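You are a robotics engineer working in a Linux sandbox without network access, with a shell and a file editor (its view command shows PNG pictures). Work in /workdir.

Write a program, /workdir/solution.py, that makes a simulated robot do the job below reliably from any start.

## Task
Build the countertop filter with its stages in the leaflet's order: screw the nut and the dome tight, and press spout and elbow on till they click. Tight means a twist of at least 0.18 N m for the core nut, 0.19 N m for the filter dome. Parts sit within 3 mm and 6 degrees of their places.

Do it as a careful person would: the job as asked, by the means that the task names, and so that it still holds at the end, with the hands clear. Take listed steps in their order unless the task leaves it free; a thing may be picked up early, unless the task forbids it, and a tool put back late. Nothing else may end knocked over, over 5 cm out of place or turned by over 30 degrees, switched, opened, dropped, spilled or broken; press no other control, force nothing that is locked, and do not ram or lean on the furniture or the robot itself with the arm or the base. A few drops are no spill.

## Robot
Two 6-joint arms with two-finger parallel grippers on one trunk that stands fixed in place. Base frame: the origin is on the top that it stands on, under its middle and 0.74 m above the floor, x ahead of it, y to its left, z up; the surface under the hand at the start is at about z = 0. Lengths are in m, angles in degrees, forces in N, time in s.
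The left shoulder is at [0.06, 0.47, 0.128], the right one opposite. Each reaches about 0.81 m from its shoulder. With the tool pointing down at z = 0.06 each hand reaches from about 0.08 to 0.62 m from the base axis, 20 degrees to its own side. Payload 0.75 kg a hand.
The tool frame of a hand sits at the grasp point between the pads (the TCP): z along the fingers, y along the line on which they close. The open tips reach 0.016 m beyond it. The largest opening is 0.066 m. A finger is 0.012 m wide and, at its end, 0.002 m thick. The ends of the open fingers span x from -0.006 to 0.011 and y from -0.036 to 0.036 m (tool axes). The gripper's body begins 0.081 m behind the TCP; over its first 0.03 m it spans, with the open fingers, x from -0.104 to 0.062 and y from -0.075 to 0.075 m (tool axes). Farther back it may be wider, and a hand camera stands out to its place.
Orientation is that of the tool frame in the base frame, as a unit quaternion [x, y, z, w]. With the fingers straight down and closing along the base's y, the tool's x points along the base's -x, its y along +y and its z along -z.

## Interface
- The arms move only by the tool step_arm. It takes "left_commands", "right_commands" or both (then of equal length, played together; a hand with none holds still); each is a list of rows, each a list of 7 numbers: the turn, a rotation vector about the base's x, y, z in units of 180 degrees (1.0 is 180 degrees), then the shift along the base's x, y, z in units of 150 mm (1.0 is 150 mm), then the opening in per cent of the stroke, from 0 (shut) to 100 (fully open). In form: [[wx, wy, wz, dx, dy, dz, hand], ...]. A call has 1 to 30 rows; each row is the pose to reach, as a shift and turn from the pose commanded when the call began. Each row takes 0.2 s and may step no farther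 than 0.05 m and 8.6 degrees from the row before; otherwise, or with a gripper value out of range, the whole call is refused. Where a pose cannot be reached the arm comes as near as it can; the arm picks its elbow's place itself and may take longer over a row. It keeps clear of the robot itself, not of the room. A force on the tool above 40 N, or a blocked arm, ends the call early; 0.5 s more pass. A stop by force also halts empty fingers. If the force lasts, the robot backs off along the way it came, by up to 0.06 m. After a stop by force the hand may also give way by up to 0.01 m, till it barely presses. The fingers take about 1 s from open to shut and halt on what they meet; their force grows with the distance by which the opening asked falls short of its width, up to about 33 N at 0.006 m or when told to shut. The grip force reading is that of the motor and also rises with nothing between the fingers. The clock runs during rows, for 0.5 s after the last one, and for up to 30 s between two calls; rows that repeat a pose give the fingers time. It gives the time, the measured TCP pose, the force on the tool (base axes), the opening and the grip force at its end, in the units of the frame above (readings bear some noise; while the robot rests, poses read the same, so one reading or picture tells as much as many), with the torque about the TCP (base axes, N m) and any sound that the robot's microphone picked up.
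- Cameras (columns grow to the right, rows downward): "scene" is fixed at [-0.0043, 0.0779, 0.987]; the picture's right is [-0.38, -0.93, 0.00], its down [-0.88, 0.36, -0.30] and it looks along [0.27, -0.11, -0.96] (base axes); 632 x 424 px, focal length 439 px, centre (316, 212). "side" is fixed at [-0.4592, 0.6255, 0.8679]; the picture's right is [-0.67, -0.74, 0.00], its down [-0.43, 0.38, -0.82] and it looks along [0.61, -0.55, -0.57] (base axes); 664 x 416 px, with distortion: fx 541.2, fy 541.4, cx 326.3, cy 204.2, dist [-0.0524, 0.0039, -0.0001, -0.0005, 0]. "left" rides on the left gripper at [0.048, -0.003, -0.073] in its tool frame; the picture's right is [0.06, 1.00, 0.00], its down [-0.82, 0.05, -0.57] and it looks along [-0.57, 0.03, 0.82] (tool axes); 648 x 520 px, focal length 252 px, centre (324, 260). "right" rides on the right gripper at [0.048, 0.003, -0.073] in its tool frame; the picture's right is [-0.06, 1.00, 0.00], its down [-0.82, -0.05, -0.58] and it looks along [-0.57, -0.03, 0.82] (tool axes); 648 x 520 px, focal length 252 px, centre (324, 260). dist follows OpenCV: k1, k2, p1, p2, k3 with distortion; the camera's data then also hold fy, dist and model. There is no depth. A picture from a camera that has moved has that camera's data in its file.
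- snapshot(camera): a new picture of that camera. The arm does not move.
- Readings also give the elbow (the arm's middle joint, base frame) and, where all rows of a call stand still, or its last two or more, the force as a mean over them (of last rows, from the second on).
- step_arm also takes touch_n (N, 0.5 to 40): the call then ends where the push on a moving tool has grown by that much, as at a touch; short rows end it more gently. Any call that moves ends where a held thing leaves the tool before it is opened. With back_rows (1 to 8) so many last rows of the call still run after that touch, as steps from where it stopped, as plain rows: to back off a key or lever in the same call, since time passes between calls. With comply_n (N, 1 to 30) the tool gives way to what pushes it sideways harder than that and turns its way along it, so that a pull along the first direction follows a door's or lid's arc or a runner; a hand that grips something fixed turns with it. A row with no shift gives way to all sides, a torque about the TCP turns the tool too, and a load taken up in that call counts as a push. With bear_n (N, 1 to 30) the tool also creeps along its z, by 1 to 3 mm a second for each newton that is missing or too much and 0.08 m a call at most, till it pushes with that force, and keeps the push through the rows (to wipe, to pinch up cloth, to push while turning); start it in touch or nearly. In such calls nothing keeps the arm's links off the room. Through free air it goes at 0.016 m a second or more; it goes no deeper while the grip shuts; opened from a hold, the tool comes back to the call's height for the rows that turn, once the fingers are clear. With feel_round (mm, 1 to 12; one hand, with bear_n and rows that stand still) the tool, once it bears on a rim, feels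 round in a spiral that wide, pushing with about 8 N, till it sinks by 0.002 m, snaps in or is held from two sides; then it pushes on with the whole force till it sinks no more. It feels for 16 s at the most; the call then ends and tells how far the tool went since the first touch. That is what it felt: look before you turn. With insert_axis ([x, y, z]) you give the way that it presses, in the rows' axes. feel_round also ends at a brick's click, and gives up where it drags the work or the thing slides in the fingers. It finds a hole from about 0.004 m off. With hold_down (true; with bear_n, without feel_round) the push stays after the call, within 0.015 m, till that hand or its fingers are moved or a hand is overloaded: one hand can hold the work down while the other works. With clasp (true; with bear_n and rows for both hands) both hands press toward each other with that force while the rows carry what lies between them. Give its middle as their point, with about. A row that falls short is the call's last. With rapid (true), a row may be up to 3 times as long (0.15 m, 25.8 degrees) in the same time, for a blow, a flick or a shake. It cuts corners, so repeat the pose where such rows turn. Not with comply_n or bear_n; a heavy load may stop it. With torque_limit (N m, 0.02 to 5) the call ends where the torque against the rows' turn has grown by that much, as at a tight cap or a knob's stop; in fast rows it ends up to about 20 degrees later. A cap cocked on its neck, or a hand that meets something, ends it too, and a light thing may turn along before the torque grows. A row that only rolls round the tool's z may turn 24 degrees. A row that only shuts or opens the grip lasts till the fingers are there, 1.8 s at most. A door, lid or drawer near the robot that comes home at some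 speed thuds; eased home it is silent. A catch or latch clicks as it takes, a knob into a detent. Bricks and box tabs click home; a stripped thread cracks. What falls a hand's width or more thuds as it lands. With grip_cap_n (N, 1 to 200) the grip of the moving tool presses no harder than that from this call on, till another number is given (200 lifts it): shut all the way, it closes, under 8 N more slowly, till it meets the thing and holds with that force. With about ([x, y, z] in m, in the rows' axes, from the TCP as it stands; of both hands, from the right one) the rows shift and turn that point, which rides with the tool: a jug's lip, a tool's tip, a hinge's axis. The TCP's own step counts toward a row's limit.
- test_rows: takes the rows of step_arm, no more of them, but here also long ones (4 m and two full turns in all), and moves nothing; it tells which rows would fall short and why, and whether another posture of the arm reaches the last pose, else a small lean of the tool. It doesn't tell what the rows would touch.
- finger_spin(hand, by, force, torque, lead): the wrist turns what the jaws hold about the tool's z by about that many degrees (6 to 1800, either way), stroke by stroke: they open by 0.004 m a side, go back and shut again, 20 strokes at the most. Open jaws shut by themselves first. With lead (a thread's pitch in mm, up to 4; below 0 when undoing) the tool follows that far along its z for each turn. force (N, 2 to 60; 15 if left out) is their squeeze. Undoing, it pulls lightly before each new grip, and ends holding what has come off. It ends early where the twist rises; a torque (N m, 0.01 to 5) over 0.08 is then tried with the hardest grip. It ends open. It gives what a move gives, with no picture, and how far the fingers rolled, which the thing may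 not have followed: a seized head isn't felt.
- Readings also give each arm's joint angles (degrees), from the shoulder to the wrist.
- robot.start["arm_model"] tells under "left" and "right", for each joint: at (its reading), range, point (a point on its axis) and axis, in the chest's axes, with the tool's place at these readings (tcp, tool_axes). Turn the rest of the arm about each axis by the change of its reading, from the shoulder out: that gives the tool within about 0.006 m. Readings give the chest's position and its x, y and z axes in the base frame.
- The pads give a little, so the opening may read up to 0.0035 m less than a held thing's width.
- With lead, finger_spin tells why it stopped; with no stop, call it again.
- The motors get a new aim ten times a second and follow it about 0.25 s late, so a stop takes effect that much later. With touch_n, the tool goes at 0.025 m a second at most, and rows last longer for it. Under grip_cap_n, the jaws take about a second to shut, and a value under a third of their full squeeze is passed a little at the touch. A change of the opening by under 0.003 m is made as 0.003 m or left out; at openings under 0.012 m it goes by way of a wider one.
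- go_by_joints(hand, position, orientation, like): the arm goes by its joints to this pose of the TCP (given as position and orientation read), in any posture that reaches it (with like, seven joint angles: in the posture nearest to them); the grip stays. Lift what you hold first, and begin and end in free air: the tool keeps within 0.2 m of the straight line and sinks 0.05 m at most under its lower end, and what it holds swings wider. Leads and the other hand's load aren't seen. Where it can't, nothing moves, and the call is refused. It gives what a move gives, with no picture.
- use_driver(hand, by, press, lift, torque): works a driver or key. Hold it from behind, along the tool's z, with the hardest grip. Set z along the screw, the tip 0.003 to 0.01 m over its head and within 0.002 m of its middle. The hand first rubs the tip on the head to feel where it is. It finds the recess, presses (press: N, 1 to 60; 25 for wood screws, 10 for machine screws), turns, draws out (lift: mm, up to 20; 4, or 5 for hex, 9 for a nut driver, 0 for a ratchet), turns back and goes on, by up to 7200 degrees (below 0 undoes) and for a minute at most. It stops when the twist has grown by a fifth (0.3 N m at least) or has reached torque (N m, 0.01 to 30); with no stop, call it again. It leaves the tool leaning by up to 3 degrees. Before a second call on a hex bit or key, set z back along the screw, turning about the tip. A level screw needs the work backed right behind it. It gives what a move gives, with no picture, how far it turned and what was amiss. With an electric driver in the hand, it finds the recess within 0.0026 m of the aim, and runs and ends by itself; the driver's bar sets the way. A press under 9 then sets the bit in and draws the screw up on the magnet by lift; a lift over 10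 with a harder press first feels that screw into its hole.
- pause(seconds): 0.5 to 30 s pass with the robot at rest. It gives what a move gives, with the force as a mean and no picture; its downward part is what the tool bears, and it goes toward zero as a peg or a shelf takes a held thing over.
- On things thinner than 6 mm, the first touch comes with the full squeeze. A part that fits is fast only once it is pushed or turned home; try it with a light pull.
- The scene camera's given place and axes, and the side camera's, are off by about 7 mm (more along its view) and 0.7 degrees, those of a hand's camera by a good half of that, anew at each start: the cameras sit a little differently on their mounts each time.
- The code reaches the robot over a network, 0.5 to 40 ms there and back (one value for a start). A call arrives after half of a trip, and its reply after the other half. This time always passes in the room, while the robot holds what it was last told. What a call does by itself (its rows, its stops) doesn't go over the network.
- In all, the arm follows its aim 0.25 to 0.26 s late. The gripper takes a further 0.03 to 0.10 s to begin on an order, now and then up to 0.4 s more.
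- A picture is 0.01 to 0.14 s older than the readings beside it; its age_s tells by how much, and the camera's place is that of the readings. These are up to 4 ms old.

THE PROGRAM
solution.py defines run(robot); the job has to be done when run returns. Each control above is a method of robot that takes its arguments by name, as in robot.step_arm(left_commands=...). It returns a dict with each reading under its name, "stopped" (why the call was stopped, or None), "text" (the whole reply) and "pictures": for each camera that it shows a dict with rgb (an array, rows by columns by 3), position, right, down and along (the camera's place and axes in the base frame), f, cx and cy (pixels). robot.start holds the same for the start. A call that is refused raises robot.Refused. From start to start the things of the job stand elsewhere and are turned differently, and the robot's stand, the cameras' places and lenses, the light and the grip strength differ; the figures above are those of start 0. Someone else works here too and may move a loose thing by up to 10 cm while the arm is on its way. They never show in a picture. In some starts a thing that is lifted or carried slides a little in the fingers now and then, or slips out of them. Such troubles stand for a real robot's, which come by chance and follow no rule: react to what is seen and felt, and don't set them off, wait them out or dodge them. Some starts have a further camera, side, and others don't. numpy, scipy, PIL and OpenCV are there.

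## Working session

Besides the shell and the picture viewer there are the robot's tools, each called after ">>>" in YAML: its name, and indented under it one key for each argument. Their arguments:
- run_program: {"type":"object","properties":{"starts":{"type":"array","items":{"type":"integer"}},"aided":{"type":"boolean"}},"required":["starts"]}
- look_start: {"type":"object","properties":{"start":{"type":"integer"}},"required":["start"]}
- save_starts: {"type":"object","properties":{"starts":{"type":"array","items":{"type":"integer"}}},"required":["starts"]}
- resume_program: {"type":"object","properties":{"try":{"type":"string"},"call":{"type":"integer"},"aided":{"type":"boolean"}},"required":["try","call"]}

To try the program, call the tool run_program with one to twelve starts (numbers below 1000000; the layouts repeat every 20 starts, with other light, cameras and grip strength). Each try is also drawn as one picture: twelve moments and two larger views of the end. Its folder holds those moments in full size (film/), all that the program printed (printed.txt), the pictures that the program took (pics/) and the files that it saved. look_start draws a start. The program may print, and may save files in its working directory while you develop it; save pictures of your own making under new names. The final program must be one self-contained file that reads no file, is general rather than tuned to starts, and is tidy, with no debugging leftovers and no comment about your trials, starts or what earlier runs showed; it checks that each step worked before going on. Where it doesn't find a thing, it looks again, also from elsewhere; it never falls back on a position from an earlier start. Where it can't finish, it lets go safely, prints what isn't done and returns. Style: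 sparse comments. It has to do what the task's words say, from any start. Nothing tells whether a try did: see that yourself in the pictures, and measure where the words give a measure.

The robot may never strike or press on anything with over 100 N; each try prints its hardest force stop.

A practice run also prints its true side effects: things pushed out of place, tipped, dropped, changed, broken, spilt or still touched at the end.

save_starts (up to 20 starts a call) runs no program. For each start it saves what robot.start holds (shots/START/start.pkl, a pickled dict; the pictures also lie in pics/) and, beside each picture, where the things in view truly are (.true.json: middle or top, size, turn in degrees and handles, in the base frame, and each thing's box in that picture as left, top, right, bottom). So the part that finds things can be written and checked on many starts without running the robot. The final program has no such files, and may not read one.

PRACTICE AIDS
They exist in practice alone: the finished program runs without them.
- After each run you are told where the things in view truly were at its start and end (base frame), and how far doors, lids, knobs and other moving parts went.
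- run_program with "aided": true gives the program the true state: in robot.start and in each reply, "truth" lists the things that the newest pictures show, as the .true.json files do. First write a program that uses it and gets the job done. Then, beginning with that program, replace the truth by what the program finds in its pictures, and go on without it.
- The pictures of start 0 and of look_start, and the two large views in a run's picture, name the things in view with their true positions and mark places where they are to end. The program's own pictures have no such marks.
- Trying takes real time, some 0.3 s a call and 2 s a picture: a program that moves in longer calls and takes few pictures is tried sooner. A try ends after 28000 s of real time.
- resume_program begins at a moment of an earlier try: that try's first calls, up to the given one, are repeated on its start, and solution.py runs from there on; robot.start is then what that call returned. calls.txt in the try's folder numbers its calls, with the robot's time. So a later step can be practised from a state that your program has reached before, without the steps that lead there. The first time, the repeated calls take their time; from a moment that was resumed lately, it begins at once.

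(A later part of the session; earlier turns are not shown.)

```bash
cd /workdir; ls; ls src tools exp; wc src/*; cat src/1*; cat src/2*
```

```text
exp
pics
runs
shots
solution.py
src
src_030
src_031
src_033
start0
tools
v
exp:
base.py
e1.py
e2.py
e3.py
e4.py
f1.py
f2.py
id1.py
kin.py
n1.py
r1.py
s1.py
s2.py
s3.py
s4.py
t1.py
w1.py

src:
0_dev.txt
1_geometry.py
2_shapes.py
3_vision.py
4_arm.py
5_parts.py
6_job.py
7_sight.py
8_work.py
9_job.py

tools:
an2.py
an2b.py
build.py
c1.py
c2.py
c3.py
c4.py
c5.py
c6.py
c7.py
c8.py
crop.py
dev.py
ed.py
fitlib.py
fits.py
g1.py
g2.py
g3.py
g4.py
g5.py
g6.py
g7.py
g8.py
h1.py
k1.py
k10.py
k11.py
k2.py
k3.py
k4.py
k5.py
k6.py
k7.py
k8.py
k9.py
lagan.py
logm.py
mont.py
pics.py
s1.py
s2.py
s3.py
s4.py
s5.py
s6.py
shapefit.py
show.sh
sim.py
stiff.py
t1.py
t2.py
t3.py
t4.py
t5.py
t6.py
t7.py
tr.py
truth.py
u1.py
u2.py
u3.py
u4.py
   68   514  4230 src/0_dev.txt
  115   454  3594 src/1_geometry.py
  194  1240  9371 src/2_shapes.py
  212  1321 11046 src/3_vision.py
  293  1850 15895 src/4_arm.py
   96   723  5492 src/5_parts.py
  157   983  8240 src/6_job.py
  222  1530 12303 src/7_sight.py
  200  1139 10131 src/8_work.py
  233  1065 10158 src/9_job.py
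 1790 10819 90460 total
"""Builds the countertop filter: seal, five stages, plate, nut, dome, spout and inlet elbow.

Poses are 4 x 4 matrices in the base frame. Lengths are in m, angles in degrees.
"""
import itertools

import cv2
import numpy as np
from scipy.optimize import least_squares
from scipy.spatial.transform import Rotation

X, Y, Z = np.eye(3)
ORIGIN, FLAT = np.zeros(3), X + Y


class Trouble(Exception):
    """A step did not work out."""


def unit(v):
    return v / (np.linalg.norm(v, axis=-1, keepdims=True) + 1e-12)


def frame(position=ORIGIN, axes=np.eye(3)):
    position, axes = np.asarray(position, float), np.asarray(axes, float)
    pose = np.zeros(np.broadcast_shapes(position.shape[:-1], axes.shape[:-2]) + (4, 4))
    pose[..., :3, :3], pose[..., :3, 3], pose[..., 3, 3] = axes, position, 1
    return pose


def rotation(vector):
    vector = np.asarray(vector, float)
    matrices = Rotation.from_rotvec(vector.reshape(-1, 3)).as_matrix()
    return matrices.reshape(vector.shape[:-1] + (3, 3))


def turned(axis, degrees):
    return frame(ORIGIN, rotation(np.radians(degrees)[..., None] * axis))


def inverse(pose):
    return np.linalg.inv(pose)


def rotate(pose, vectors):
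    return vectors @ np.swapaxes(pose[..., :3, :3], -1, -2)


def transform(pose, points):
    return rotate(pose, points) + (pose[..., None, :3, 3] if np.ndim(points) > 1 else pose[..., :3, 3])


def nudge(pose, change):
    """Turns a pose about its own origin by change[:3] (radians) and shifts it by change[3:]."""
    change = np.asarray(change, float)
    return frame(pose[..., :3, 3] + change[..., 3:], rotation(change[..., :3]) @ pose[..., :3, :3])


def gap(a, b):
    """The change that nudges pose a onto pose b."""
    turn = b[..., :3, :3] @ np.swapaxes(a[..., :3, :3], -1, -2)
    vector = Rotation.from_matrix(turn.reshape(-1, 3, 3)).as_rotvec().reshape(turn.shape[:-1])
    return np.concatenate([vector, b[..., :3, 3] - a[..., :3, 3]], -1)


def raised(pose, height):
    return frame(height * Z) @ pose


def heading(vector):
    return np.degrees(np.arctan2(vector[..., 1], vector[..., 0]))


def facing(tool):
    """The yaw of a hand whose fingers close on a level line."""
    return heading(tool[..., :, 1]) - 90


def angle(a, b):
    return np.degrees(np.arccos(np.clip((unit(a) * unit(b)).sum(-1), -1, 1)))


def wrap(degrees):
    return (degrees + 180) % 360 - 180


def upright(position, yaw=0.0):
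    return frame(position) @ turned(Z, yaw)


def pointing(position, yaw, lean):
    """A tool pose with the fingers down, leant so that they point along yaw with the camera low."""
    return upright(position, yaw) @ turned(Y, 180.0 - np.asarray(lean))


def placed(solids, pose):
    return [(*transform(pose, np.array([a, b])), radius) for a, b, radius in solids]


def distance(points, solids):
    """The least distance of each set of points from these cylinders."""
    least = np.full(points.shape[:-2], np.inf)
    for a, b, radius in solids:
        axis, length = unit(b - a), np.linalg.norm(b - a)
        along = (points - a) @ axis
        aside = np.sqrt(np.maximum(((points - a) ** 2).sum(-1) - along ** 2, 0)) - radius
        beyond = np.abs(along - length / 2) - length / 2
        apart = np.hypot(np.maximum(aside, 0), np.maximum(beyond, 0)) + np.minimum(np.maximum(aside, beyond), 0)
        least = np.minimum(least, apart.min(-1))
    return least


def spread(turn, shift):
    """Standard deviations of a pose, from degrees and millimetres (one number or three)."""
    return np.r_[np.radians(turn) * np.ones(3), np.asarray(shift) / 1000 * np.ones(3)]


# Colours as log(R/G), log(B/G), log(G), each with its tolerance.
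COLOURS = {
    'red': ((0.87, -0.03, 4.5), (0.22, 0.1, 0.6)),
    'white': ((-0.02, -0.01, 5.5), (0.07, 0.08, 0.35)),
    'gold': ((0.15, -0.56, 5.2), (0.09, 0.16, 0.5)),
    'black': ((-0.06, 0.04, 4.25), (0.08, 0.09, 0.4)),
    'pink': ((0.33, -0.03, 4.95), (0.1, 0.08, 0.5)),
    'green': ((-0.35, -0.24, 5.2), (0.11, 0.1, 0.45)),
    'grey': ((-0.08, 0.05, 4.9), (0.07, 0.08, 0.4)),
    'slate': ((-0.17, 0.05, 4.25), (0.1, 0.08, 0.45)),
    'yellow': ((0.14, -1.1, 5.1), (0.12, 0.3, 0.6)),
    'blue': ((-0.55, 0.6, 4.4), (0.28, 0.25, 0.8)),
    'orange': ((0.7, -0.75, 4.6), (0.22, 0.25, 0.6)),
}


def spokes(axis, count):
    first = unit(np.cross(axis, Y if abs(axis[1]) < 0.9 else X))
    a = np.linspace(0, 2 * np.pi, count, endpoint=False)[:, None]
    return np.cos(a) * first + np.sin(a) * np.cross(axis, first)


class Shape:
    """What a thing looks like: edges, coloured spots, and cylinders that hide what is behind.

    An edge sample shows while both of its normals face the camera. With a radius, it stands for
    the outline of a round bar along its tangent. The true edges may be off by the roughness.
    """

    def __init__(self, roughness=0.0):
        self.roughness = roughness
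        self.edges = np.zeros((0, 13))
        self.spots = {}
        self.solids = []

    def edge(self, points, tangents, radius=0.0, normal=ORIGIN, other=ORIGIN):
        columns = np.broadcast_arrays(points, tangents, normal, other)
        self.edges = np.r_[self.edges, np.c_[np.hstack(columns), np.full(len(points), radius)]]

    def rim(self, centre, radius, count, face=1, wall=0):
        """A level circle, seen from above (or below) and, with wall, only its near or far half."""
        out = spokes(Z, count)
        self.edge(centre + radius * out, np.cross(Z, out), 0.0, face * Z, wall * out)
        return self

    def bar(self, points, radius):
        tangents = unit(np.gradient(points, axis=0))
        self.edge(points, tangents, radius)
        self.edge(points, -tangents, radius)
        return self

    def paint(self, colour, points, normals):
        spots = np.hstack(np.broadcast_arrays(points, normals))
        self.spots[colour] = np.r_[self.spots.get(colour, np.zeros((0, 6))), spots]

    def lathe(self, profile, count):
        """The outline of a body that is round about z, from its profile: (radius, height) going up."""
        profile = np.array([(0, profile[0][1]), *profile, (0, profile[-1][1])])
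        normals, out = unit(np.diff(profile, axis=0))[:, ::-1] * [1, -1], spokes(Z, count)
        faces = [radial * out + axial * Z for radial, axial in normals]
        for (radius, height), below, above in zip(profile[1:], faces, faces[1:]):
            for sign in (1, -1):
                self.edge(radius * out + height * Z, np.cross(Z, out), 0.0, sign * below, -sign * above)
        radius, widest = profile[:, 0].max(), profile[profile[:, 0] == profile[:, 0].max(), 1]
        a, b = widest.min() * Z, widest.max() * Z
        if (along := round(count * (b - a)[2] / radius / 6)) > 1:
            self.bar(np.linspace(a, b, along + 2)[1:-1], radius)
        return self

    def fill(self, colour, low, high, radius):
        """Makes a cylinder about z solid and paints it."""
        self.paint(colour, high * Z + 0.65 * radius * spokes(Z, 10), Z)
        self.paint(colour, low * Z + 0.65 * radius * spokes(Z, 10), -Z)
        if high - low > 0.4 * radius:
            self.paint(colour, (low + high) / 2 * Z + radius * spokes(Z, 8), spokes(Z, 8))
        self.solids.append((low * Z, high * Z, radius))
        return self

    def add(self, other, pose=np.eye(4)):
        e = other.edges
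        turned_columns = [rotate(pose, e[:, k:k + 3]) for k in (3, 6, 9)]
        self.edges = np.r_[self.edges, np.hstack([transform(pose, e[:, :3]), *turned_columns, e[:, 12:]])]
        for colour, spots in other.spots.items():
            self.paint(colour, transform(pose, spots[:, :3]), rotate(pose, spots[:, 3:]))
        self.solids += [(*transform(pose, np.array([a, b])), r) for a, b, r in other.solids]
        return self


def washer_shape(colour, radius, height):
    chamfer, hole = 0.0005, 0.0064
    inner = radius - chamfer
    shape = Shape().lathe([(inner, 0), (radius, chamfer), (radius, height - chamfer), (inner, height)], 48)
    shape.rim(height * Z, inner, 24, wall=1).rim(height * Z, hole, 24).rim(ORIGIN, hole, 12, -1)
    return shape.fill(colour, 0, height, inner)


def stage_shape(colour):
    shape = Shape().rim(0.0199 * Z, 0.0216, 48).rim(0.0199 * Z, 0.00635, 24).rim(ORIGIN, 0.0216, 42, -1)
    for height in (0, 0.0025, 0.0175):
        shape.rim(height * Z, 0.02195, 36, wall=1)
    return shape.bar(np.linspace(0.005 * Z, 0.015 * Z, 4), 0.0216).fill(colour, 0, 0.0199, 0.0216)


def nut_shape():
    shape = Shape().rim(0.014 * Z, 0.01385, 48).rim(0.014 * Z, 0.0041, 24).rim(0.0042 * Z, 0.01385, 36, wall=1)
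    return shape.fill('yellow', 0, 0.014, 0.0135)


SLAB_TOP, BOSS_TOP, STUD_TOP, COLLAR_TOP, NIPPLE_TOP = 0.024, 0.038, 0.164, 0.0294, 0.0433
OUTLET, INLET = np.array([0.062, -0.02, 0]), np.array([-0.062, 0.02, 0])


def base_shape():
    shape, fillet, corner = Shape(), 0.0026, 0.0257
    centres = np.array([[1, 1, 0], [-1, 1, 0], [-1, -1, 0], [1, -1, 0]]) * [0.085 - corner, 0.06 - corner, 0]
    for k, centre in enumerate(centres):
        side = np.linspace(centre, centres[(k + 1) % 4], 14 if k % 2 else 24)
        a = np.radians(90 * k + np.r_[np.linspace(10, 80, 6), np.full(len(side), 90)])
        out = np.c_[np.cos(a), np.sin(a), 0 * a]
        points = np.r_[np.tile(centre, (6, 1)), side] + (corner - fillet) * out
        shape.edge(points + (SLAB_TOP - fillet) * Z, np.cross(Z, out), fillet, Z, -out)
        shape.edge(points + (0.0022 + fillet) * Z, np.cross(Z, out), fillet, Z, out)
        shape.paint('white', np.array([centre, centre * [0.4, 1.3, 1]]) + SLAB_TOP * Z, Z)
    shape.rim(0.0366 * Z, 0.025, 30)
    shape.rim(SLAB_TOP * Z, 0.025, 30, wall=1)
    shape.bar(np.linspace(0.06 * Z, 0.144 * Z, 16), 0.0058)
    shape.bar(np.linspace(0.151 * Z, 0.161 * Z, 6), 0.0037)
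    shape.rim(STUD_TOP * Z, 0.0032, 14, wall=-1)
    shape.solids += [(SLAB_TOP * Z, 0.0366 * Z, 0.025), (BOSS_TOP * Z, 0.147 * Z, 0.0058)]
    for port, colour in ((OUTLET, 'blue'), (INLET, 'orange')):
        shape.rim(port + COLLAR_TOP * Z, 0.0104, 20, wall=-1)
        shape.rim(port + SLAB_TOP * Z, 0.0104, 20, wall=1)
        shape.rim(port + NIPPLE_TOP * Z, 0.0026, 10)
        shape.paint(colour, port + COLLAR_TOP * Z + 0.0075 * spokes(Z, 6), Z)
    return shape


def dome_shape():
    shape = Shape(0.0004).lathe([(0.029, 0), (0.029, 0.0175)], 42).rim(0.0175 * Z, 0.0253, 36)
    shape.paint('blue', 0.009 * Z + 0.029 * spokes(Z, 16), spokes(Z, 16))
    shape.lathe([(0.0289, 0.1448), (0.0289, 0.1592), (0.0254, 0.163)], 42).fill('blue', 0.1448, 0.163, 0.0254)
    return shape.bar(np.linspace(0.03 * Z, 0.135 * Z, 12), 0.0289)


def cap_shape():
    """The top of the dome, which shows more clearly than its glass."""
    shape = Shape(0.0004).rim(0.1608 * Z, 0.0283, 48).rim(0.1448 * Z, 0.0283, 48, wall=1)
    return shape.fill('blue', 0.1448, 0.1608, 0.0254)


def hook_shape():
    """The top of the spout, which reaches along -y."""
    a = np.radians(np.linspace(0, 180, 24))[:, None]
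    bend = 0.1106 * Z + 0.0282 * (np.sin(a) * Z + (np.cos(a) - 1) * Y)
    line = np.r_[bend, np.linspace(bend[-1], bend[-1] * Y + 0.097 * Z, 4)[1:]]
    shape, joints = Shape().bar(line, 0.0046), line[[1, 5, 9, 13, 17, 21, -1]]
    shape.solids = [(a, b, 0.0047) for a, b in zip(joints, joints[1:])]
    return shape


def stem_shape(height):
    """The top of the spout's sleeve, and its tube up to this height."""
    shape = Shape().rim(0.0323 * Z, 0.0097, 36, wall=1).rim(0.0344 * Z, 0.008, 20, wall=1)
    shape.solids = [(0.0344 * Z, height * Z, 0.0047)]
    return shape.bar(np.arange(0.038, height, 0.004)[:, None] * Z, 0.0046)


def foot_shape():
    """The spout below its hook. The blue band shows more truly than the chrome."""
    shape = stem_shape(0.113).rim(0.0027 * Z, 0.00995, 48, wall=1).rim(0.012 * Z, 0.00995, 48, wall=1)
    shape.paint('blue', 0.0075 * Z + 0.01 * spokes(Z, 12), spokes(Z, 12))
    return shape.bar(np.linspace(0.004 * Z, 0.011 * Z, 6), 0.00995)


def socket_shape(height):
    """The tray's socket, with the spout in it up to this height."""
    shape = stem_shape(height).lathe([(0.014, 0), (0.014, 0.0275)], 36)
    shape.solids.append((ORIGIN, 0.0275 * Z, 0.014))
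    shape.paint('slate', 0.013 * Z + 0.014 * spokes(Z, 12), spokes(Z, 12))
    return shape


def elbow_shape():
    """The branch points along -x."""
    shape = Shape().lathe([(0.0076, 0), (0.00975, 0.0032), (0.00975, 0.0324), (0.0078, 0.0345)], 30)
    shape.rim(0.0345 * Z, 0.0078, 16, wall=1).fill('orange', 0, 0.034, 0.009)
    branch = Shape().rim(0.0278 * Z, 0.0047, 14).bar(np.linspace(0.011 * Z, 0.023 * Z, 7), 0.00935)
    for length, radius in ((0.02525, 0.00935), (0.0278, 0.0074)):
        branch.rim(length * Z, radius, 24, 0, 1).rim(length * Z, radius, 24, 1, -1)
        branch.solids.append((ORIGIN, length * Z, radius))
    branch.paint('orange', 0.017 * Z + 0.00935 * spokes(Z, 12), spokes(Z, 12))
    return shape.add(branch, frame(0.0242 * Z) @ turned(Y, -90))
```

```bash
cd /workdir; cat src/0*; cat src/3*; cat src/4*
```

```text
import os, pickle, time
np.set_printoptions(precision=2, suppress=True, linewidth=200)
DEV = dict(calls=[], trace=[], n=0, t=0, quiet=False, out='.')
def log(*a):
    with open(DEV['out'] + '/log.txt', 'a') as f:
        print('%3d %5.1f' % (DEV['n'], DEV['t']), *[('%.2f' % x) if isinstance(x, float) else x for x in a], file=f)
def trace(kind, **k): DEV['trace'].append((kind, k))
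def note(tag, view, fit, *a):
    log(tag, 'q %.2f n %d c %.2f' % (fit.quality, fit.count, getattr(fit, 'colour', 0)), 1000 * fit.pose[:3, 3], 'tilt', np.degrees(fit.pose[:2, 2]), 'yaw %.1f' % heading(fit.pose[:, 0]), *a)
    im = np.clip(view.image[..., ::-1], 0, 255).astype(np.uint8).copy(); im[~view.free] //= 2
    im = cv2.resize(im, None, fx=2, fy=2)
    if id(view) in getattr(fit, 'marks', {}):
        for p, o, g in zip(*fit.marks[id(view)]):
            cv2.circle(im, tuple(map(int, (2 * p + 0.5).round())), 1, (0, 255, 0) if abs(o) < 1 and g > 0.034 else (0, 0, 255), -1)
    os.makedirs(DEV['out'] + '/fits', exist_ok=True)
    cv2.imwrite(DEV['out'] + '/fits/%03d_%s.jpg' % (DEV['n'], tag.replace(' ', '_')), im, [1, 85])
class Recorder:
    def __init__(s, robot):
        s.robot, s.start, s.Refused = robot, robot.start, robot.Refused
        s.keep('start', {}, robot.start)
    def keep(s, name, k, r):
        r = dict(r)
        if 'pictures' in r:
            r['pictures'] = {c: dict(p, rgb=cv2.imencode('.png', p['rgb'], [16, 1])[1]) for c, p in r['pictures'].items()}
        with open('calls.pkl', 'ab') as f: pickle.dump((name, k, r), f)
    def __getattr__(s, name):
        def call(**k):
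            DEV['n'] += 1
            r = getattr(s.robot, name)(**k); s.keep(name, k, r)
            DEV['t'] = r.get('t', DEV['t']); DEV['truth'] = r.get('truth', DEV.get('truth'))
            usual = ('stops so far', 'left_', 'right_', 'chest', 't:', 'left joints allow', 'right joints allow', 'taken', 'truth')
            odd = [l for l in r['text'].split('\n') if l and not l.startswith(usual)]
            if odd and name != 'snapshot': log('      >>', name, odd)
            return r
        return call
class _Out(pickle.Pickler):
    def persistent_id(s, o): return o.name if isinstance(o, Part) else None
class _In(pickle.Unpickler):
    def persistent_load(s, n): return next(p for p in PARTS if p.name == n)
def checkpoint(job, tag, **extra):
    log('=====', tag)
    st = dict(job={k: v for k, v in job.__dict__.items() if k not in ('robot', 'arms')}, n=DEV['n'], extra=extra,
              arms={h: {k: v for k, v in a.__dict__.items() if k != 'robot'} for h, a in job.arms.items()})
    with open(DEV['out'] + '/ck_%03d_%s.pkl' % (DEV['n'], tag.replace(' ', '_')), 'wb') as f: _Out(f).dump(st)
def restore(robot, path):
    st = _In(open(path, 'rb')).load(); job = Job.__new__(Job); job.__dict__.update(st['job']); job.robot = robot; job.arms = {}
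    for h, d in st['arms'].items():
        a = job.arms[h] = Arm.__new__(Arm); a.__dict__.update(d); a.robot = robot
    DEV['n'] = st['n']; job.__dict__.setdefault('shunned', [])
    return job, st['extra']
def truly(robot, camera, *names):
    r = robot.snapshot(camera=camera)
    for t in (r.get('truth') or {}).get('things', []) if isinstance(r.get('truth'), dict) else r.get('truth') or []:
        if any(n in t['name'] for n in names): log('   TRUE', t['name'], t['centre'], 'yaw', t.get('yaw'), 'tilt', t.get('tilt'), t.get('foot_top_z'))
    return r
def layout(robot):
    p = np.array(robot.start['left_position'] + robot.start['right_position'])
    T = robot.start['truth']; T = T.get('things', T) if isinstance(T, dict) else T
    b = next(t for t in T if t['name'] == 'filter base')
    import json
    def base(s):
        J = json.load(open('/workdir/shots/%d/pics/000_scene.true.json' % s)); J = J.get('things', J) if isinstance(J, dict) else J
        return next(t for t in J if t['name'] == 'filter base')['centre']
    return int(np.argmin([np.linalg.norm(np.subtract(base(s), b['centre'])) for s in range(20)]))
def tell(arm, tag):
    log(tag, 1000 * arm.tool[:3, 3], 'tilt', np.degrees(arm.tool[:2, 2]), 'j5 %.1f' % arm.joints[5], arm.force, arm.reply[arm.side + '_ft_torque'], 'w %.1f' % (1000 * arm.width), 'push %.1f' % arm.push)


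class View:
    """One picture, with the pose of its camera (x right, y down, z along)."""

    def __init__(self, picture):
        axes = np.c_[picture['right'], picture['down'], picture['along']]
        self.place = frame(picture['position'], Rotation.from_matrix(axes).as_matrix())
        self.focal, self.centre = picture['f'], np.array([picture['cx'], picture['cy']]) - 0.5
        self.image = cv2.GaussianBlur(picture['rgb'].astype(np.float32), (0, 0), 0.7)
        self.free = np.zeros(self.image.shape[:2], bool)
        self.free[4:-4, 4:-4] = True
        self.cache = {}

    def pixels(self, points):
        """Projects points that are given in the camera's own frame."""
        return points[..., :2] / np.maximum(points[..., 2:], 1e-3) * self.focal + self.centre

    def project(self, points):
        return self.pixels(transform(inverse(self.place), points))

    def index(self, pixels):
        rows, columns = self.free.shape
        return (np.clip(pixels[..., 1] + 0.5, 0, rows - 1).astype(int),
                np.clip(pixels[..., 0] + 0.5, 0, columns - 1).astype(int))

    def cover(self, points, margin=3):
        """Leaves out the part of the picture that lies behind the hull of these points."""
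        mask = np.zeros(self.free.shape, np.uint8)
        hull = cv2.convexHull(np.clip(self.project(points), -5000, 5000).astype(np.int32))
        cv2.fillConvexPoly(mask, hull, 1)
        self.free &= cv2.dilate(mask, np.ones((2 * margin + 1,) * 2, np.uint8)) == 0

    def edge_field(self, blur):
        """Edge strength (0 to 1) times the unit number at twice the angle of the edge's normal."""
        if blur not in self.cache:
            smooth = cv2.GaussianBlur(self.image, (0, 0), blur)
            slope = cv2.Sobel(smooth, cv2.CV_32F, 1, 0) + 1j * cv2.Sobel(smooth, cv2.CV_32F, 0, 1)
            field = (slope ** 2).sum(2) * (blur * 0.31 / (smooth.mean(2) + 25)) ** 2
            self.cache[blur] = (field / (np.abs(field) + 0.02)).astype(np.complex64)
        return self.cache[blur]

    def likeness(self, colour):
        if colour not in self.cache:
            red, green, blue = np.moveaxis(np.log(cv2.GaussianBlur(self.image, (0, 0), 1.0) + 10), 2, 0)
            mean, tolerance = np.float32(COLOURS[colour])
            off = (np.dstack([red - green, blue - green, green]) - mean) / tolerance
            self.cache[colour] = 1 / (1 + (off ** 2).sum(2) / 6) ** 3
        return self.cache[colour]


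def outline(edges, local):
    """Edge points, normals of their planes of sight and visibility, in the camera's frame."""
    points = transform(local, edges[:, :3])
    across = unit(np.cross(points, rotate(local, edges[:, 3:6])))
    sight = unit(points)
    shows = points[..., 2] > 0.015
    for normal in (edges[:, 6:9], edges[:, 9:12]):
        shows &= (rotate(local, normal) * sight).sum(-1) < 0.96 - np.linalg.norm(normal, axis=1)
    sine = np.minimum(edges[:, 12:] / np.linalg.norm(points, axis=-1, keepdims=True), 0.9)
    return points + edges[:, 12:] * (across * np.sqrt(1 - sine ** 2) - sight * sine), across, shows


def hidden(points, eye, solids):
    steps = np.r_[0.002:0.02:0.002, 0.02:0.16:0.004][:, None, None]
    samples = points + steps * unit(eye - points)
    behind = np.zeros(len(points), bool)
    for a, b, radius in solids:
        axis = unit(b - a)
        along = (samples - a) @ axis
        aside = np.linalg.norm(samples - a - along[..., None] * axis, axis=-1)
        behind |= ((along > 3e-4) & (along < np.linalg.norm(b - a) - 3e-4) & (aside < radius - 6e-4)).any(0)
    return behind


def colour_match(view, shape, poses):
    local = (inverse(view.place) @ poses).astype(np.float32)
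    total = np.ones(len(poses))
    for colour, spots in shape.spots.items():
        points = transform(local, spots[:, :3])
        at = view.index(view.pixels(points))
        seen = ((rotate(local, spots[:, 3:]) * unit(points)).sum(-1) < -0.15) & view.free[at]
        total *= ((view.likeness(colour)[at] * seen).sum(1) + 0.25) / (seen.sum(1) + 1)
    return total ** (1 / max(len(shape.spots), 1))


def edge_match(view, edges, poses, blur):
    scores = []
    for chunk in np.array_split(poses, 1 + len(poses) * len(edges) // 200000):
        points, across, shows = outline(edges.astype(np.float32), (inverse(view.place) @ chunk).astype(np.float32))
        at = view.index(view.pixels(points))
        normal = unit(across[..., :2])
        agree = (view.edge_field(blur)[at] * (normal[..., 0] - 1j * normal[..., 1]) ** 2).real
        seen = shows & view.free[at]
        scores.append((agree * seen).sum(1) / np.maximum(seen.sum(1), 0.5 * shows.sum(1) + 1))
    return np.maximum(np.concatenate(scores), 0)


def match(view, shape, poses, size, samples=100):
    """How well each of the poses fits the picture, overlooking errors of about this size."""
    shown = outline(shape.edges, inverse(view.place) @ poses[::1 + len(poses) // 12])[2].any(0)
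    edges = np.random.default_rng(0).permutation(shape.edges[shown])[:samples]
    away = np.linalg.norm(poses[:, :3, 3].mean(0) - view.place[:3, 3])
    blur = float(np.clip(np.round(size * view.focal / away), 1, 5))
    colour, scores = colour_match(view, shape, poses), np.zeros(len(poses))
    likely = colour >= 0.35 * colour.max()
    scores[likely] = edge_match(view, edges, poses[likely], blur) * colour[likely]
    return scores


def search(view, shape, guess, sigma, count):
    """Likely poses about a guess, by random sampling in rounds that narrow down."""
    random = np.random.default_rng(0)
    changes, likely = np.zeros((1, 6)), []
    for scale, size in ((1, 0.002), (0.4, 0.0013), (0.15, 0.0007)):
        trials = changes[random.integers(len(changes), size=count)] + scale * random.normal(size=(count, 6))
        trials = np.r_[changes, trials]
        scores = match(view, shape, nudge(guess, trials * sigma), size) * np.exp(-0.01 * (trials ** 2).sum(1))
        changes = trials[np.argsort(-scores)[:8]]
        likely = [*changes[:1 if likely else 3], *likely]
    return nudge(guess, np.array(likely) * sigma)


def nearest_edges(view, pixels, normals, width):
    """Offsets along the normals to the most likely edges, and those edges' contrast."""
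    steps = np.arange(-width - 1.5, width + 1.6, 0.5)
    profile = 0
    for aside in (-1, 0, 1):
        grid = pixels[:, None] + steps[:, None] * normals[:, None] + aside * normals[:, None, ::-1] * [1, -1]
        profile += cv2.remap(view.image, grid.astype(np.float32), None, cv2.INTER_CUBIC,
                             borderMode=cv2.BORDER_REPLICATE) / 3
    slope = np.linalg.norm(profile[:, 2:] - profile[:, :-2], axis=2) / (profile.mean((1, 2))[:, None] + 25)
    before, here, after, steps = slope[:, :-2], slope[:, 1:-1], slope[:, 2:], steps[2:-2]
    merit = ((here >= before) & (here > after)) * np.sqrt(here) * np.exp(-0.5 * (steps / width) ** 2)
    best = np.arange(len(pixels)), merit.argmax(1)
    bend = np.minimum(before[best] - 2 * here[best] + after[best], -1e-9)
    offsets = steps[best[1]] + np.clip(0.25 * (before[best] - after[best]) / bend, -0.5, 0.5)
    return offsets, here[best] * (merit[best] > 0)


class Fit:
    """A pose drawn onto the edges in a picture; quality is the share of edges that were found."""

    def __init__(self, view, shape, start, sigma, prior):
        self.pose, self.quality, self.colour, self.count = start, 0.0, 0.0, 0
        for width in (5, 3, 2, 2):
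            if not (measured := self.measure(view, shape, width)):
                return
            slopes, offsets, weights = measured
            slopes, change = slopes * sigma, np.zeros(6)
            for k in range(6):
                scale = max(0.4, 0.5 * width * 0.7 ** k)
                robust = weights / (1 + ((offsets - slopes @ change) / scale) ** 2) ** 2 / 0.36
                normal = slopes.T @ (slopes * robust[:, None]) + np.eye(6)
                change = np.linalg.solve(normal, slopes.T @ (robust * offsets) + gap(self.pose, prior) / sigma)
            self.pose = nudge(self.pose, change * sigma)
        self.count = len(offsets)
        self.quality = np.mean((np.abs(offsets - slopes @ change) < 1.0) & (weights > 0.08))
        self.information = normal / np.outer(sigma, sigma)
        self.colour = colour_match(view, shape, self.pose[None])[0]

    def measure(self, view, shape, width):
        local = inverse(view.place) @ self.pose
        points, across, seen = outline(shape.edges, local)
        pixels = view.pixels(points)
        seen &= view.free[view.index(pixels)]
        seen[seen] = ~hidden(transform(inverse(local), points[seen]), inverse(local)[:3, 3], shape.solids)
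        if not seen.any():
            return None
        points, across = points[seen], across[seen]
        offsets, contrast = nearest_edges(view, pixels[seen], unit(across[:, :2]), width)
        gain = view.focal / points[:, 2] / np.linalg.norm(across[:, :2], axis=1)
        pull = rotate(view.place, across * gain[:, None])
        arms = transform(view.place, points) - self.pose[:3, 3]
        self.marks = getattr(self, 'marks', {}); self.marks[id(view)] = pixels[seen], offsets, contrast  #D
        fine = 1 / np.hypot(1, 1.5 * shape.roughness * gain)
        return np.c_[np.cross(arms, pull), pull] * fine[:, None], offsets * fine, np.clip(contrast / 0.12, 0, 1) ** 2


def refine(view, shape, guess, sigma, count=1500, slack=1):
    starts = [*search(view, shape, guess, sigma, count), guess]
    return max((Fit(view, shape, start, slack * sigma, guess) for start in starts), key=lambda fit: fit.quality)


def locate(view, shape, guess, near, far, slack=1):
    """The fit near a guess or, if that is poor and there is a clearly better one, farther from it."""
    fit = refine(view, shape, guess, near, 1500, slack)
    if fit.quality < 0.7 and (other := refine(view, shape, guess, far, 8000, slack)).quality > fit.quality + 0.07:
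        log('   (wide search, near had %.2f)' % fit.quality)  #D
        return other
    return fit


def scan(view, shape, low, high, height, yaws, step, keep=4):
    """The best upright poses, well apart, of a thing that stands in this rectangle."""
    xs, ys = np.meshgrid(np.arange(low[0], high[0], step), np.arange(low[1], high[1], step))
    places = np.c_[xs.ravel(), ys.ravel(), np.full(xs.size, height)]
    middle = shape.edges[:, :3].mean(0)[2] * Z
    places = places[view.free[view.index(view.project(places + middle))]]
    if not len(places):
        return []
    poses = np.concatenate([upright(places, yaw) for yaw in yaws])
    if shape.spots:
        colour = np.concatenate([colour_match(view, shape, c) for c in np.array_split(poses, 1 + len(poses) // 20000)])
        poses = poses[np.argsort(-colour)[:20000]]
    scores = match(view, shape, poses, step / 2, 110)
< truncated lines 275-306 >
..., b in zip(low, high)]
    points = np.stack(np.meshgrid(*axes), -1).reshape(-1, 3)
    return points[((points == low) | (points == high)).any(1)]


HAND_BODY = np.concatenate([
    block((-0.025, -0.075, -0.095), (0.025, 0.075, -0.07)),
    block((-0.035, -0.04, -0.24), (0.035, 0.04, -0.095), 0.02),
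    block((-0.11, -0.027, -0.145), (-0.035, 0.027, -0.096)),
    block((0.04, -0.02, -0.105), (0.068, 0.02, -0.066))])


def hand_points(opening):
    """Points on the hand's surface in the tool frame, for keeping clear of things."""
    tip = np.array([[-0.003, 0, 0.016], [0.008, 0, 0.016], [-0.003, 0.002, 0.016], [0.008, 0.002, 0.016]])
    root = np.array([[-0.025, 0.004, -0.045], [0.025, 0.004, -0.045], [-0.022, 0.022, -0.045], [0.022, 0.022, -0.045]])
    finger = np.concatenate([*np.linspace(tip, root, 7), root - 0.015 * Z]) + opening / 2 * Y
    finger = np.r_[finger, (finger[::2] + finger[1::2])[6:] / 2]
    return np.r_[HAND_BODY, finger, finger * [1, -1, 1]]


class Arm:
    """One arm. Its poses are true ones: the readings, corrected by what its camera has shown."""

    JOINTS = [0, 1, 3, 4, 5, 6]
    SLACK = np.array([0.3, 0.65, 0.3, 0.1, 0.05, 0.15])
    STIFFNESS = np.array([4, 4, 4.5, 1.7, 1.7, 1.0])
    SAG = np.array([0, 7.5, 5, 0, 0, 0])

    def __init__(self, robot, side):
        self.robot, self.side = robot, side
        start = robot.start
        model, chest = start['arm_model'][side], np.array(start['chest position'])
        self.at, self.limits, self.points, axes = (
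            np.array(model[key])[self.JOINTS] for key in ('at', 'range', 'point', 'axis'))
        self.points, self.axes = self.points + chest, unit(axes)
        self.shoulder = self.points[1]
        self.home = frame(model['tcp'] + chest, Rotation.from_matrix(np.transpose(model['tool_axes'])).as_matrix())
        self.zero, self.offset, self.origin = np.zeros(6), np.zeros(3), np.zeros(3)
        self.calibrated = False
        self.lead, self.strain, self.push, self.clicked = np.zeros(6), np.zeros(6), 0.0, False
        self.opening, self.axis = FULL_OPENING, -Z
        self.read(start)
        hand = np.sign(self.shoulder[1])
        self.given_mount = upright(CAMERA - 0.0029 * hand * Y, 176.6 * hand) @ turned(Y, 35.1) @ turned(Z, -90)
        self.mount = self.given_mount

    def chain(self, joints):
        """The tool's pose as it would be read, and a point and the direction of each joint's axis."""
        turns = rotation(self.axes * np.radians(joints - self.at)[..., None])
        links = frame(self.points - (turns @ self.points[..., None])[..., 0], turns)
        frames = np.stack(list(itertools.accumulate(np.moveaxis(links, -3, 0), np.matmul)), -3)
        points = transform(frames, self.points[:, None])[..., 0, :]
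        return frames[..., -1, :, :] @ self.home, points, rotate(frames, self.axes[:, None])[..., 0, :]

    def unchain(self, pose, joints):
        joints = joints + np.zeros(pose.shape[:-2] + (6,))
        for _ in range(20):
            reached, points, axes = self.chain(joints)
            error = gap(reached, pose)
            if np.abs(error).max() < 1e-5:
                break
            slopes = np.concatenate([axes, np.cross(axes, reached[..., None, :3, 3] - points)], -1)
            step = np.linalg.solve(slopes @ np.swapaxes(slopes, -1, -2) + 1e-6 * np.eye(6), slopes @ error[..., None])
            step = np.degrees(step[..., 0])
            joints = joints + step / np.maximum(1, np.abs(step).max(-1, keepdims=True) / 25)
        return joints, np.abs(error).max(-1) < 1e-4

    def tool_at(self, joints):
        return frame(self.origin) @ self.chain(joints + self.zero)[0] @ frame(self.offset)

    @property
    def tool(self):
        return self.tool_at(self.joints)

    def solve(self, tool, seed=None):
        """Joint angles for tool poses, and the degrees left to the nearest limit (below 0: out of reach)."""
        if seed is None:
            swing = heading(tool[..., :3, 3] - 0.2 * tool[..., :3, 2] - self.shoulder)
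            swing = swing - heading(self.points[4] - self.shoulder)
            roll = heading(tool[..., :3, 1]) - heading(self.home[:3, 1]) - swing
            seed = np.zeros(swing.shape + (6,)) + [0, 10, 80, 0, 70, 0]
            for joint, turn in ((0, swing), (5, roll)):
                seed[..., joint] = wrap(self.at[joint] + turn * np.sign(self.axes[joint, 2]))
        joints, found = self.unchain(frame(-self.origin) @ tool @ frame(-self.offset), seed + self.zero)
        joints = wrap(joints - self.zero)
        room = np.minimum(joints - self.limits[:, 0], self.limits[:, 1] - joints).min(-1)
        forearm = self.forearm(joints)
        apart = np.minimum(forearm[..., 0, 1] - WALL, np.linalg.norm(forearm[..., :2], axis=-1).min(-1)) - 0.055
        return joints, np.where(found, np.min([room, 400 * apart, joints[..., 4] - 8], axis=0), -90)

    def forearm(self, joints):
        """Points from the elbow to the wrist."""
        points = self.chain(joints)[1]
        return np.linspace(points[..., 2, :], points[..., 4, :], 12, axis=-2)

    def read(self, reply):
        side = self.side
        self.reply = reply
        self.reading = frame(reply[side + '_position'], Rotation.from_quat(reply[side + '_orientation']).as_matrix())
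        self.joints = self.unchain(self.reading, np.array(reply[side + '_joint angles'])[self.JOINTS])[0]
        self.force, self.width = np.array(reply[side + '_force']), reply[side + '_opening']
        return self.listen(reply)

    def listen(self, reply):
        heard = [line for line in reply['text'].splitlines() if line.startswith('heard')]
        self.clicked |= any('snap' in line or 'click' in line for line in heard)
        return reply

    def ask(self, control, **arguments):
        try:
            return self.read(control(**arguments))
        except self.robot.Refused as refusal:
            raise Trouble(f'a move was refused: {refusal}')

    def call(self, rows, **options):
        commands = np.c_[rows[:, :3] / np.pi, rows[:, 3:] / 0.15, np.full(len(rows), 100 * self.opening / FULL_OPENING)]
        reply = self.ask(self.robot.step_arm, **{self.side + '_commands': commands.tolist()}, **options)
        self.axis = rotation(rows[-1, :3]) @ self.axis
        if 'now the measured one' in reply['text']:
            self.axis, self.lead, self.strain, self.push = self.reading[:3, 2], self.SAG * self.give(self.joints), np.zeros(6), 0.0
        return reply

    def give(self, joints):
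        """Degrees that the joints give for each newton with which the tool pushes down."""
        pose, points, axes = self.chain(joints)
        return -np.cross(axes, pose[..., None, :3, 3] - points)[..., 2] / self.STIFFNESS

    def aim(self, joints):
        """The pose that has to be commanded for these joint angles, as the arm sags under its weight."""
        return self.chain(joints - self.SAG * self.give(joints))[0]

    def follow(self, path, push=None, rest=1, **options):
        """Moves through these joint angles, leading each joint by its friction. Returns why it stopped, if so.

        With push, the joints are also led by what they give under that force, and how far they
        are held back tells the force with which the tool then pushes down.
        """
        for part in np.array_split(path, 1 + (len(path) - 1) // 29):
            before, held, lead, commands = self.joints, self.joints, self.lead, []
            for joints, share in zip(part, np.linspace(0, 1, len(part) + 1)[1:]):
                way = np.sign(joints - held) * (np.abs(joints - held) > np.where((joints - held) * lead > 0, 0.02, 0.1))
                lead = np.where(way != 0, way * np.maximum(way * lead, self.SLACK), lead)
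                held = np.where(way != 0, joints, held)
                commands.append(held + lead + (1 - share) * self.strain + share * (push or 0) * self.give(held))
            origin = self.aim(before + self.lead + self.strain)
            reply = self.call(gap(origin, self.aim(np.array(commands + commands[-1:] * rest))), **options)
            if stopped := reply['stopped'] or next((key for key in reply if 'out of reach' in key), None):
                self.strain, self.push = np.zeros(6), 0.0
                return stopped
            self.lead, give = np.clip(lead, -self.SLACK, self.SLACK), self.give(self.joints)
            self.strain = commands[-1] - self.lead - self.joints
            self.push = (self.strain * self.STIFFNESS) @ give / ((give * self.STIFFNESS) @ give)
            self.felt = self.push  #D
            if push is None or self.push < 2.5:
                stuck = np.abs(self.joints - before) < 0.08
                self.lead = self.lead + stuck * np.clip(self.strain, -self.SLACK, self.SLACK)
                self.strain, self.push = np.zeros(6), 0.0
        return None

    def straight(self, tool, step=0.02, **options):
        change = gap(self.tool, tool)
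        count = 2 + int(max(np.linalg.norm(change[3:]) / step, np.linalg.norm(change[:3]) / 0.08,
                            abs(self.push - (options.get('push') or 0)) / 4))
        path, room = self.solve(nudge(self.tool, np.linspace(0, change, count + 1)[1:]), self.joints)
        if room.min() < -3:
            raise Trouble(f'the {self.side} arm cannot reach that far')
        return self.follow(path, **options)

    def swing_path(self, start, goal):
        probes = self.tool_at(np.linspace(start, goal, 9))
        change = np.linalg.norm(gap(probes[:-1], probes[1:]).reshape(-1, 2, 3), axis=2).max(0) * 8
        return np.linspace(start, goal, 2 + int(max(change[0] / 0.115, change[1] / 0.032)))[1:]

    def settle(self, tool, aside=0.0008, height=0.003, turn=0.6):
        """Corrects what is out of tolerance and leaves the rest, as each reversal of a joint stirs up new errors."""
        for tries in range(6):
            error = gap(self.tool, tool)
            wrong = [np.degrees(np.linalg.norm(error[:3])) > turn, np.linalg.norm(error[3:5]) > aside, abs(error[5]) > height]
            if not any(wrong):
                break
            self.move(nudge(self.tool, error * np.repeat(wrong, (3, 2, 1))), 0.012, rest=0)
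        log('   settle', tries, 1000 * gap(self.tool, tool)[3:], np.degrees(gap(self.tool, tool)[:3]))  #D

    def move(self, tool, step=0.02, **options):
        if stopped := self.straight(tool, step, **options):
            raise Trouble(f'the {self.side} arm was stopped: {stopped}')

    def lower(self, tool, most, step=0.008, near=0.003):
        """Lowers the tool straight down to a pose, or till it is held up near it, and returns the height left.

        Where it is held up sooner, it pushes harder step by step, with up to so many newtons.
        """
        before, stride, stalls, clicked = np.inf, 0, 0, self.clicked
        for _ in range(60):
            left = self.tool[2, 3] - tool[2, 3]
            stalls = stalls + 1 if before - left < 0.4 * stride else 0
            log('   lower', 1000 * left, 'push %.1f' % getattr(self, 'felt', 0), 1000 * gap(self.tool, tool)[3:5], np.degrees(gap(self.tool, tool)[:3]), self.force, 1000 * self.width)  #D
            if left < 0.0008 or self.clicked > clicked or stalls and (left < near or self.push > most - 1.5):
                break
            give = self.give(self.joints)
            stride, push = min(step, left, max(34 - self.push, 2) * np.radians((give * self.STIFFNESS) @ give) / 2), self.push
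            if stalls > (push == 0):
                stride, push = min(left, 0.0015), push + 4
            before = left
            if self.straight(raised(tool, left - stride), max(stride / 2.5, 0.002), push=min(push, most), rest=0):
                return self.tool[2, 3] - tool[2, 3]
        return left

    def ease(self):
        """Takes the push off what the tool bears on."""
        self.move(self.tool, push=0, rest=0)

    def relax(self):
        """Takes the lead off the joints, so that they don't creep on while the hand rolls."""
        change = gap(self.aim(self.joints + self.lead + self.strain), self.aim(self.joints))
        self.lead, self.strain, self.push = np.zeros(6), np.zeros(6), 0.0
        self.call(np.outer([0.5, 1], change))

    def grip(self, opening, force=200):
        self.opening = opening
        self.call(np.zeros((1, 6)), grip_cap_n=force)

    def roll(self, to, step=23, **options):
        """Turns the last joint alone to this angle. Returns why it stopped, if so."""
        by = to - self.joints[5]
        turns = np.radians(np.linspace(0, by, 2 + int(abs(by) / step))[1:])
        return self.call(np.outer(turns, np.r_[self.axis, ORIGIN]), **options)['stopped']

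    def look(self):
        view = View(self.listen(self.robot.snapshot(camera=self.side))['pictures'][self.side])
        self.joints = self.unchain(view.place @ inverse(self.given_mount), self.joints)[0]
        view.joints, view.place = self.joints, self.mount
        view.bare = view.free.copy()
        for corners in finger_corners(self.width):
            side = np.sign(corners[3, 1]) * Y
            view.cover(np.r_[corners, corners[2:] + 0.03 * side - 0.02 * Z, corners[2:] - 0.03 * Z])
        view.place = self.tool @ self.mount
        return view

    def find_mount(self):
        """Measures where the camera sits on the hand, from the open fingers."""
        view = self.look()
        view.place, view.free = np.eye(4), view.bare
        guess, shape = inverse(self.given_mount), fingers_shape(self.width)
        fit = refine(view, shape, guess, spread(0.3, (3, 4, 7)), 6000)
        note('mount', view, fit, 1000 * gap(self.given_mount, inverse(fit.pose))[3:])  #D
        if fit.quality > 0.8:
            self.mount = inverse(fit.pose)
        return fit.quality > 0.8

    def calibrate(self, sightings, place):
        """Finds the joints' zero errors from sightings of the filter base at this place; returns the base's pose."""
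        joints = np.array([view.joints for view, _ in sightings])
        seen = np.array([inverse(view.place) @ fit.pose for view, fit in sightings])
        weights = np.array([np.linalg.inv(np.linalg.cholesky(
            4 * np.linalg.inv(fit.information) + np.diag(spread(0.12, 0.4) ** 2))) for _, fit in sightings])
        prior = np.array([0.5, 0.8, 0.8, 2, 2, 2.5, 0.0015, 0.0015, 0.0015, 0.02, 0.02])

        def misfit(x):
            self.zero, self.offset, self.origin = np.split(np.r_[x[:-1] * prior, 0], (6, 9))
            errors = gap(self.tool_at(joints) @ self.mount @ seen, upright(place, x[-1]))
            return np.r_[(weights @ errors[..., None]).ravel(), x[:-1]]

        x = least_squares(misfit, np.r_[0 * prior, heading(sightings[0][1].pose[:, 0])], loss='soft_l1').x
        misfits = np.linalg.norm(misfit(x)[:-len(prior)].reshape(-1, 6), axis=1)
        log('calibrated', self.side, self.zero, 1000 * self.offset, 1000 * self.origin, x[-1], 'misfit', misfits)  #D
        return upright(place, x[-1]), misfits
```

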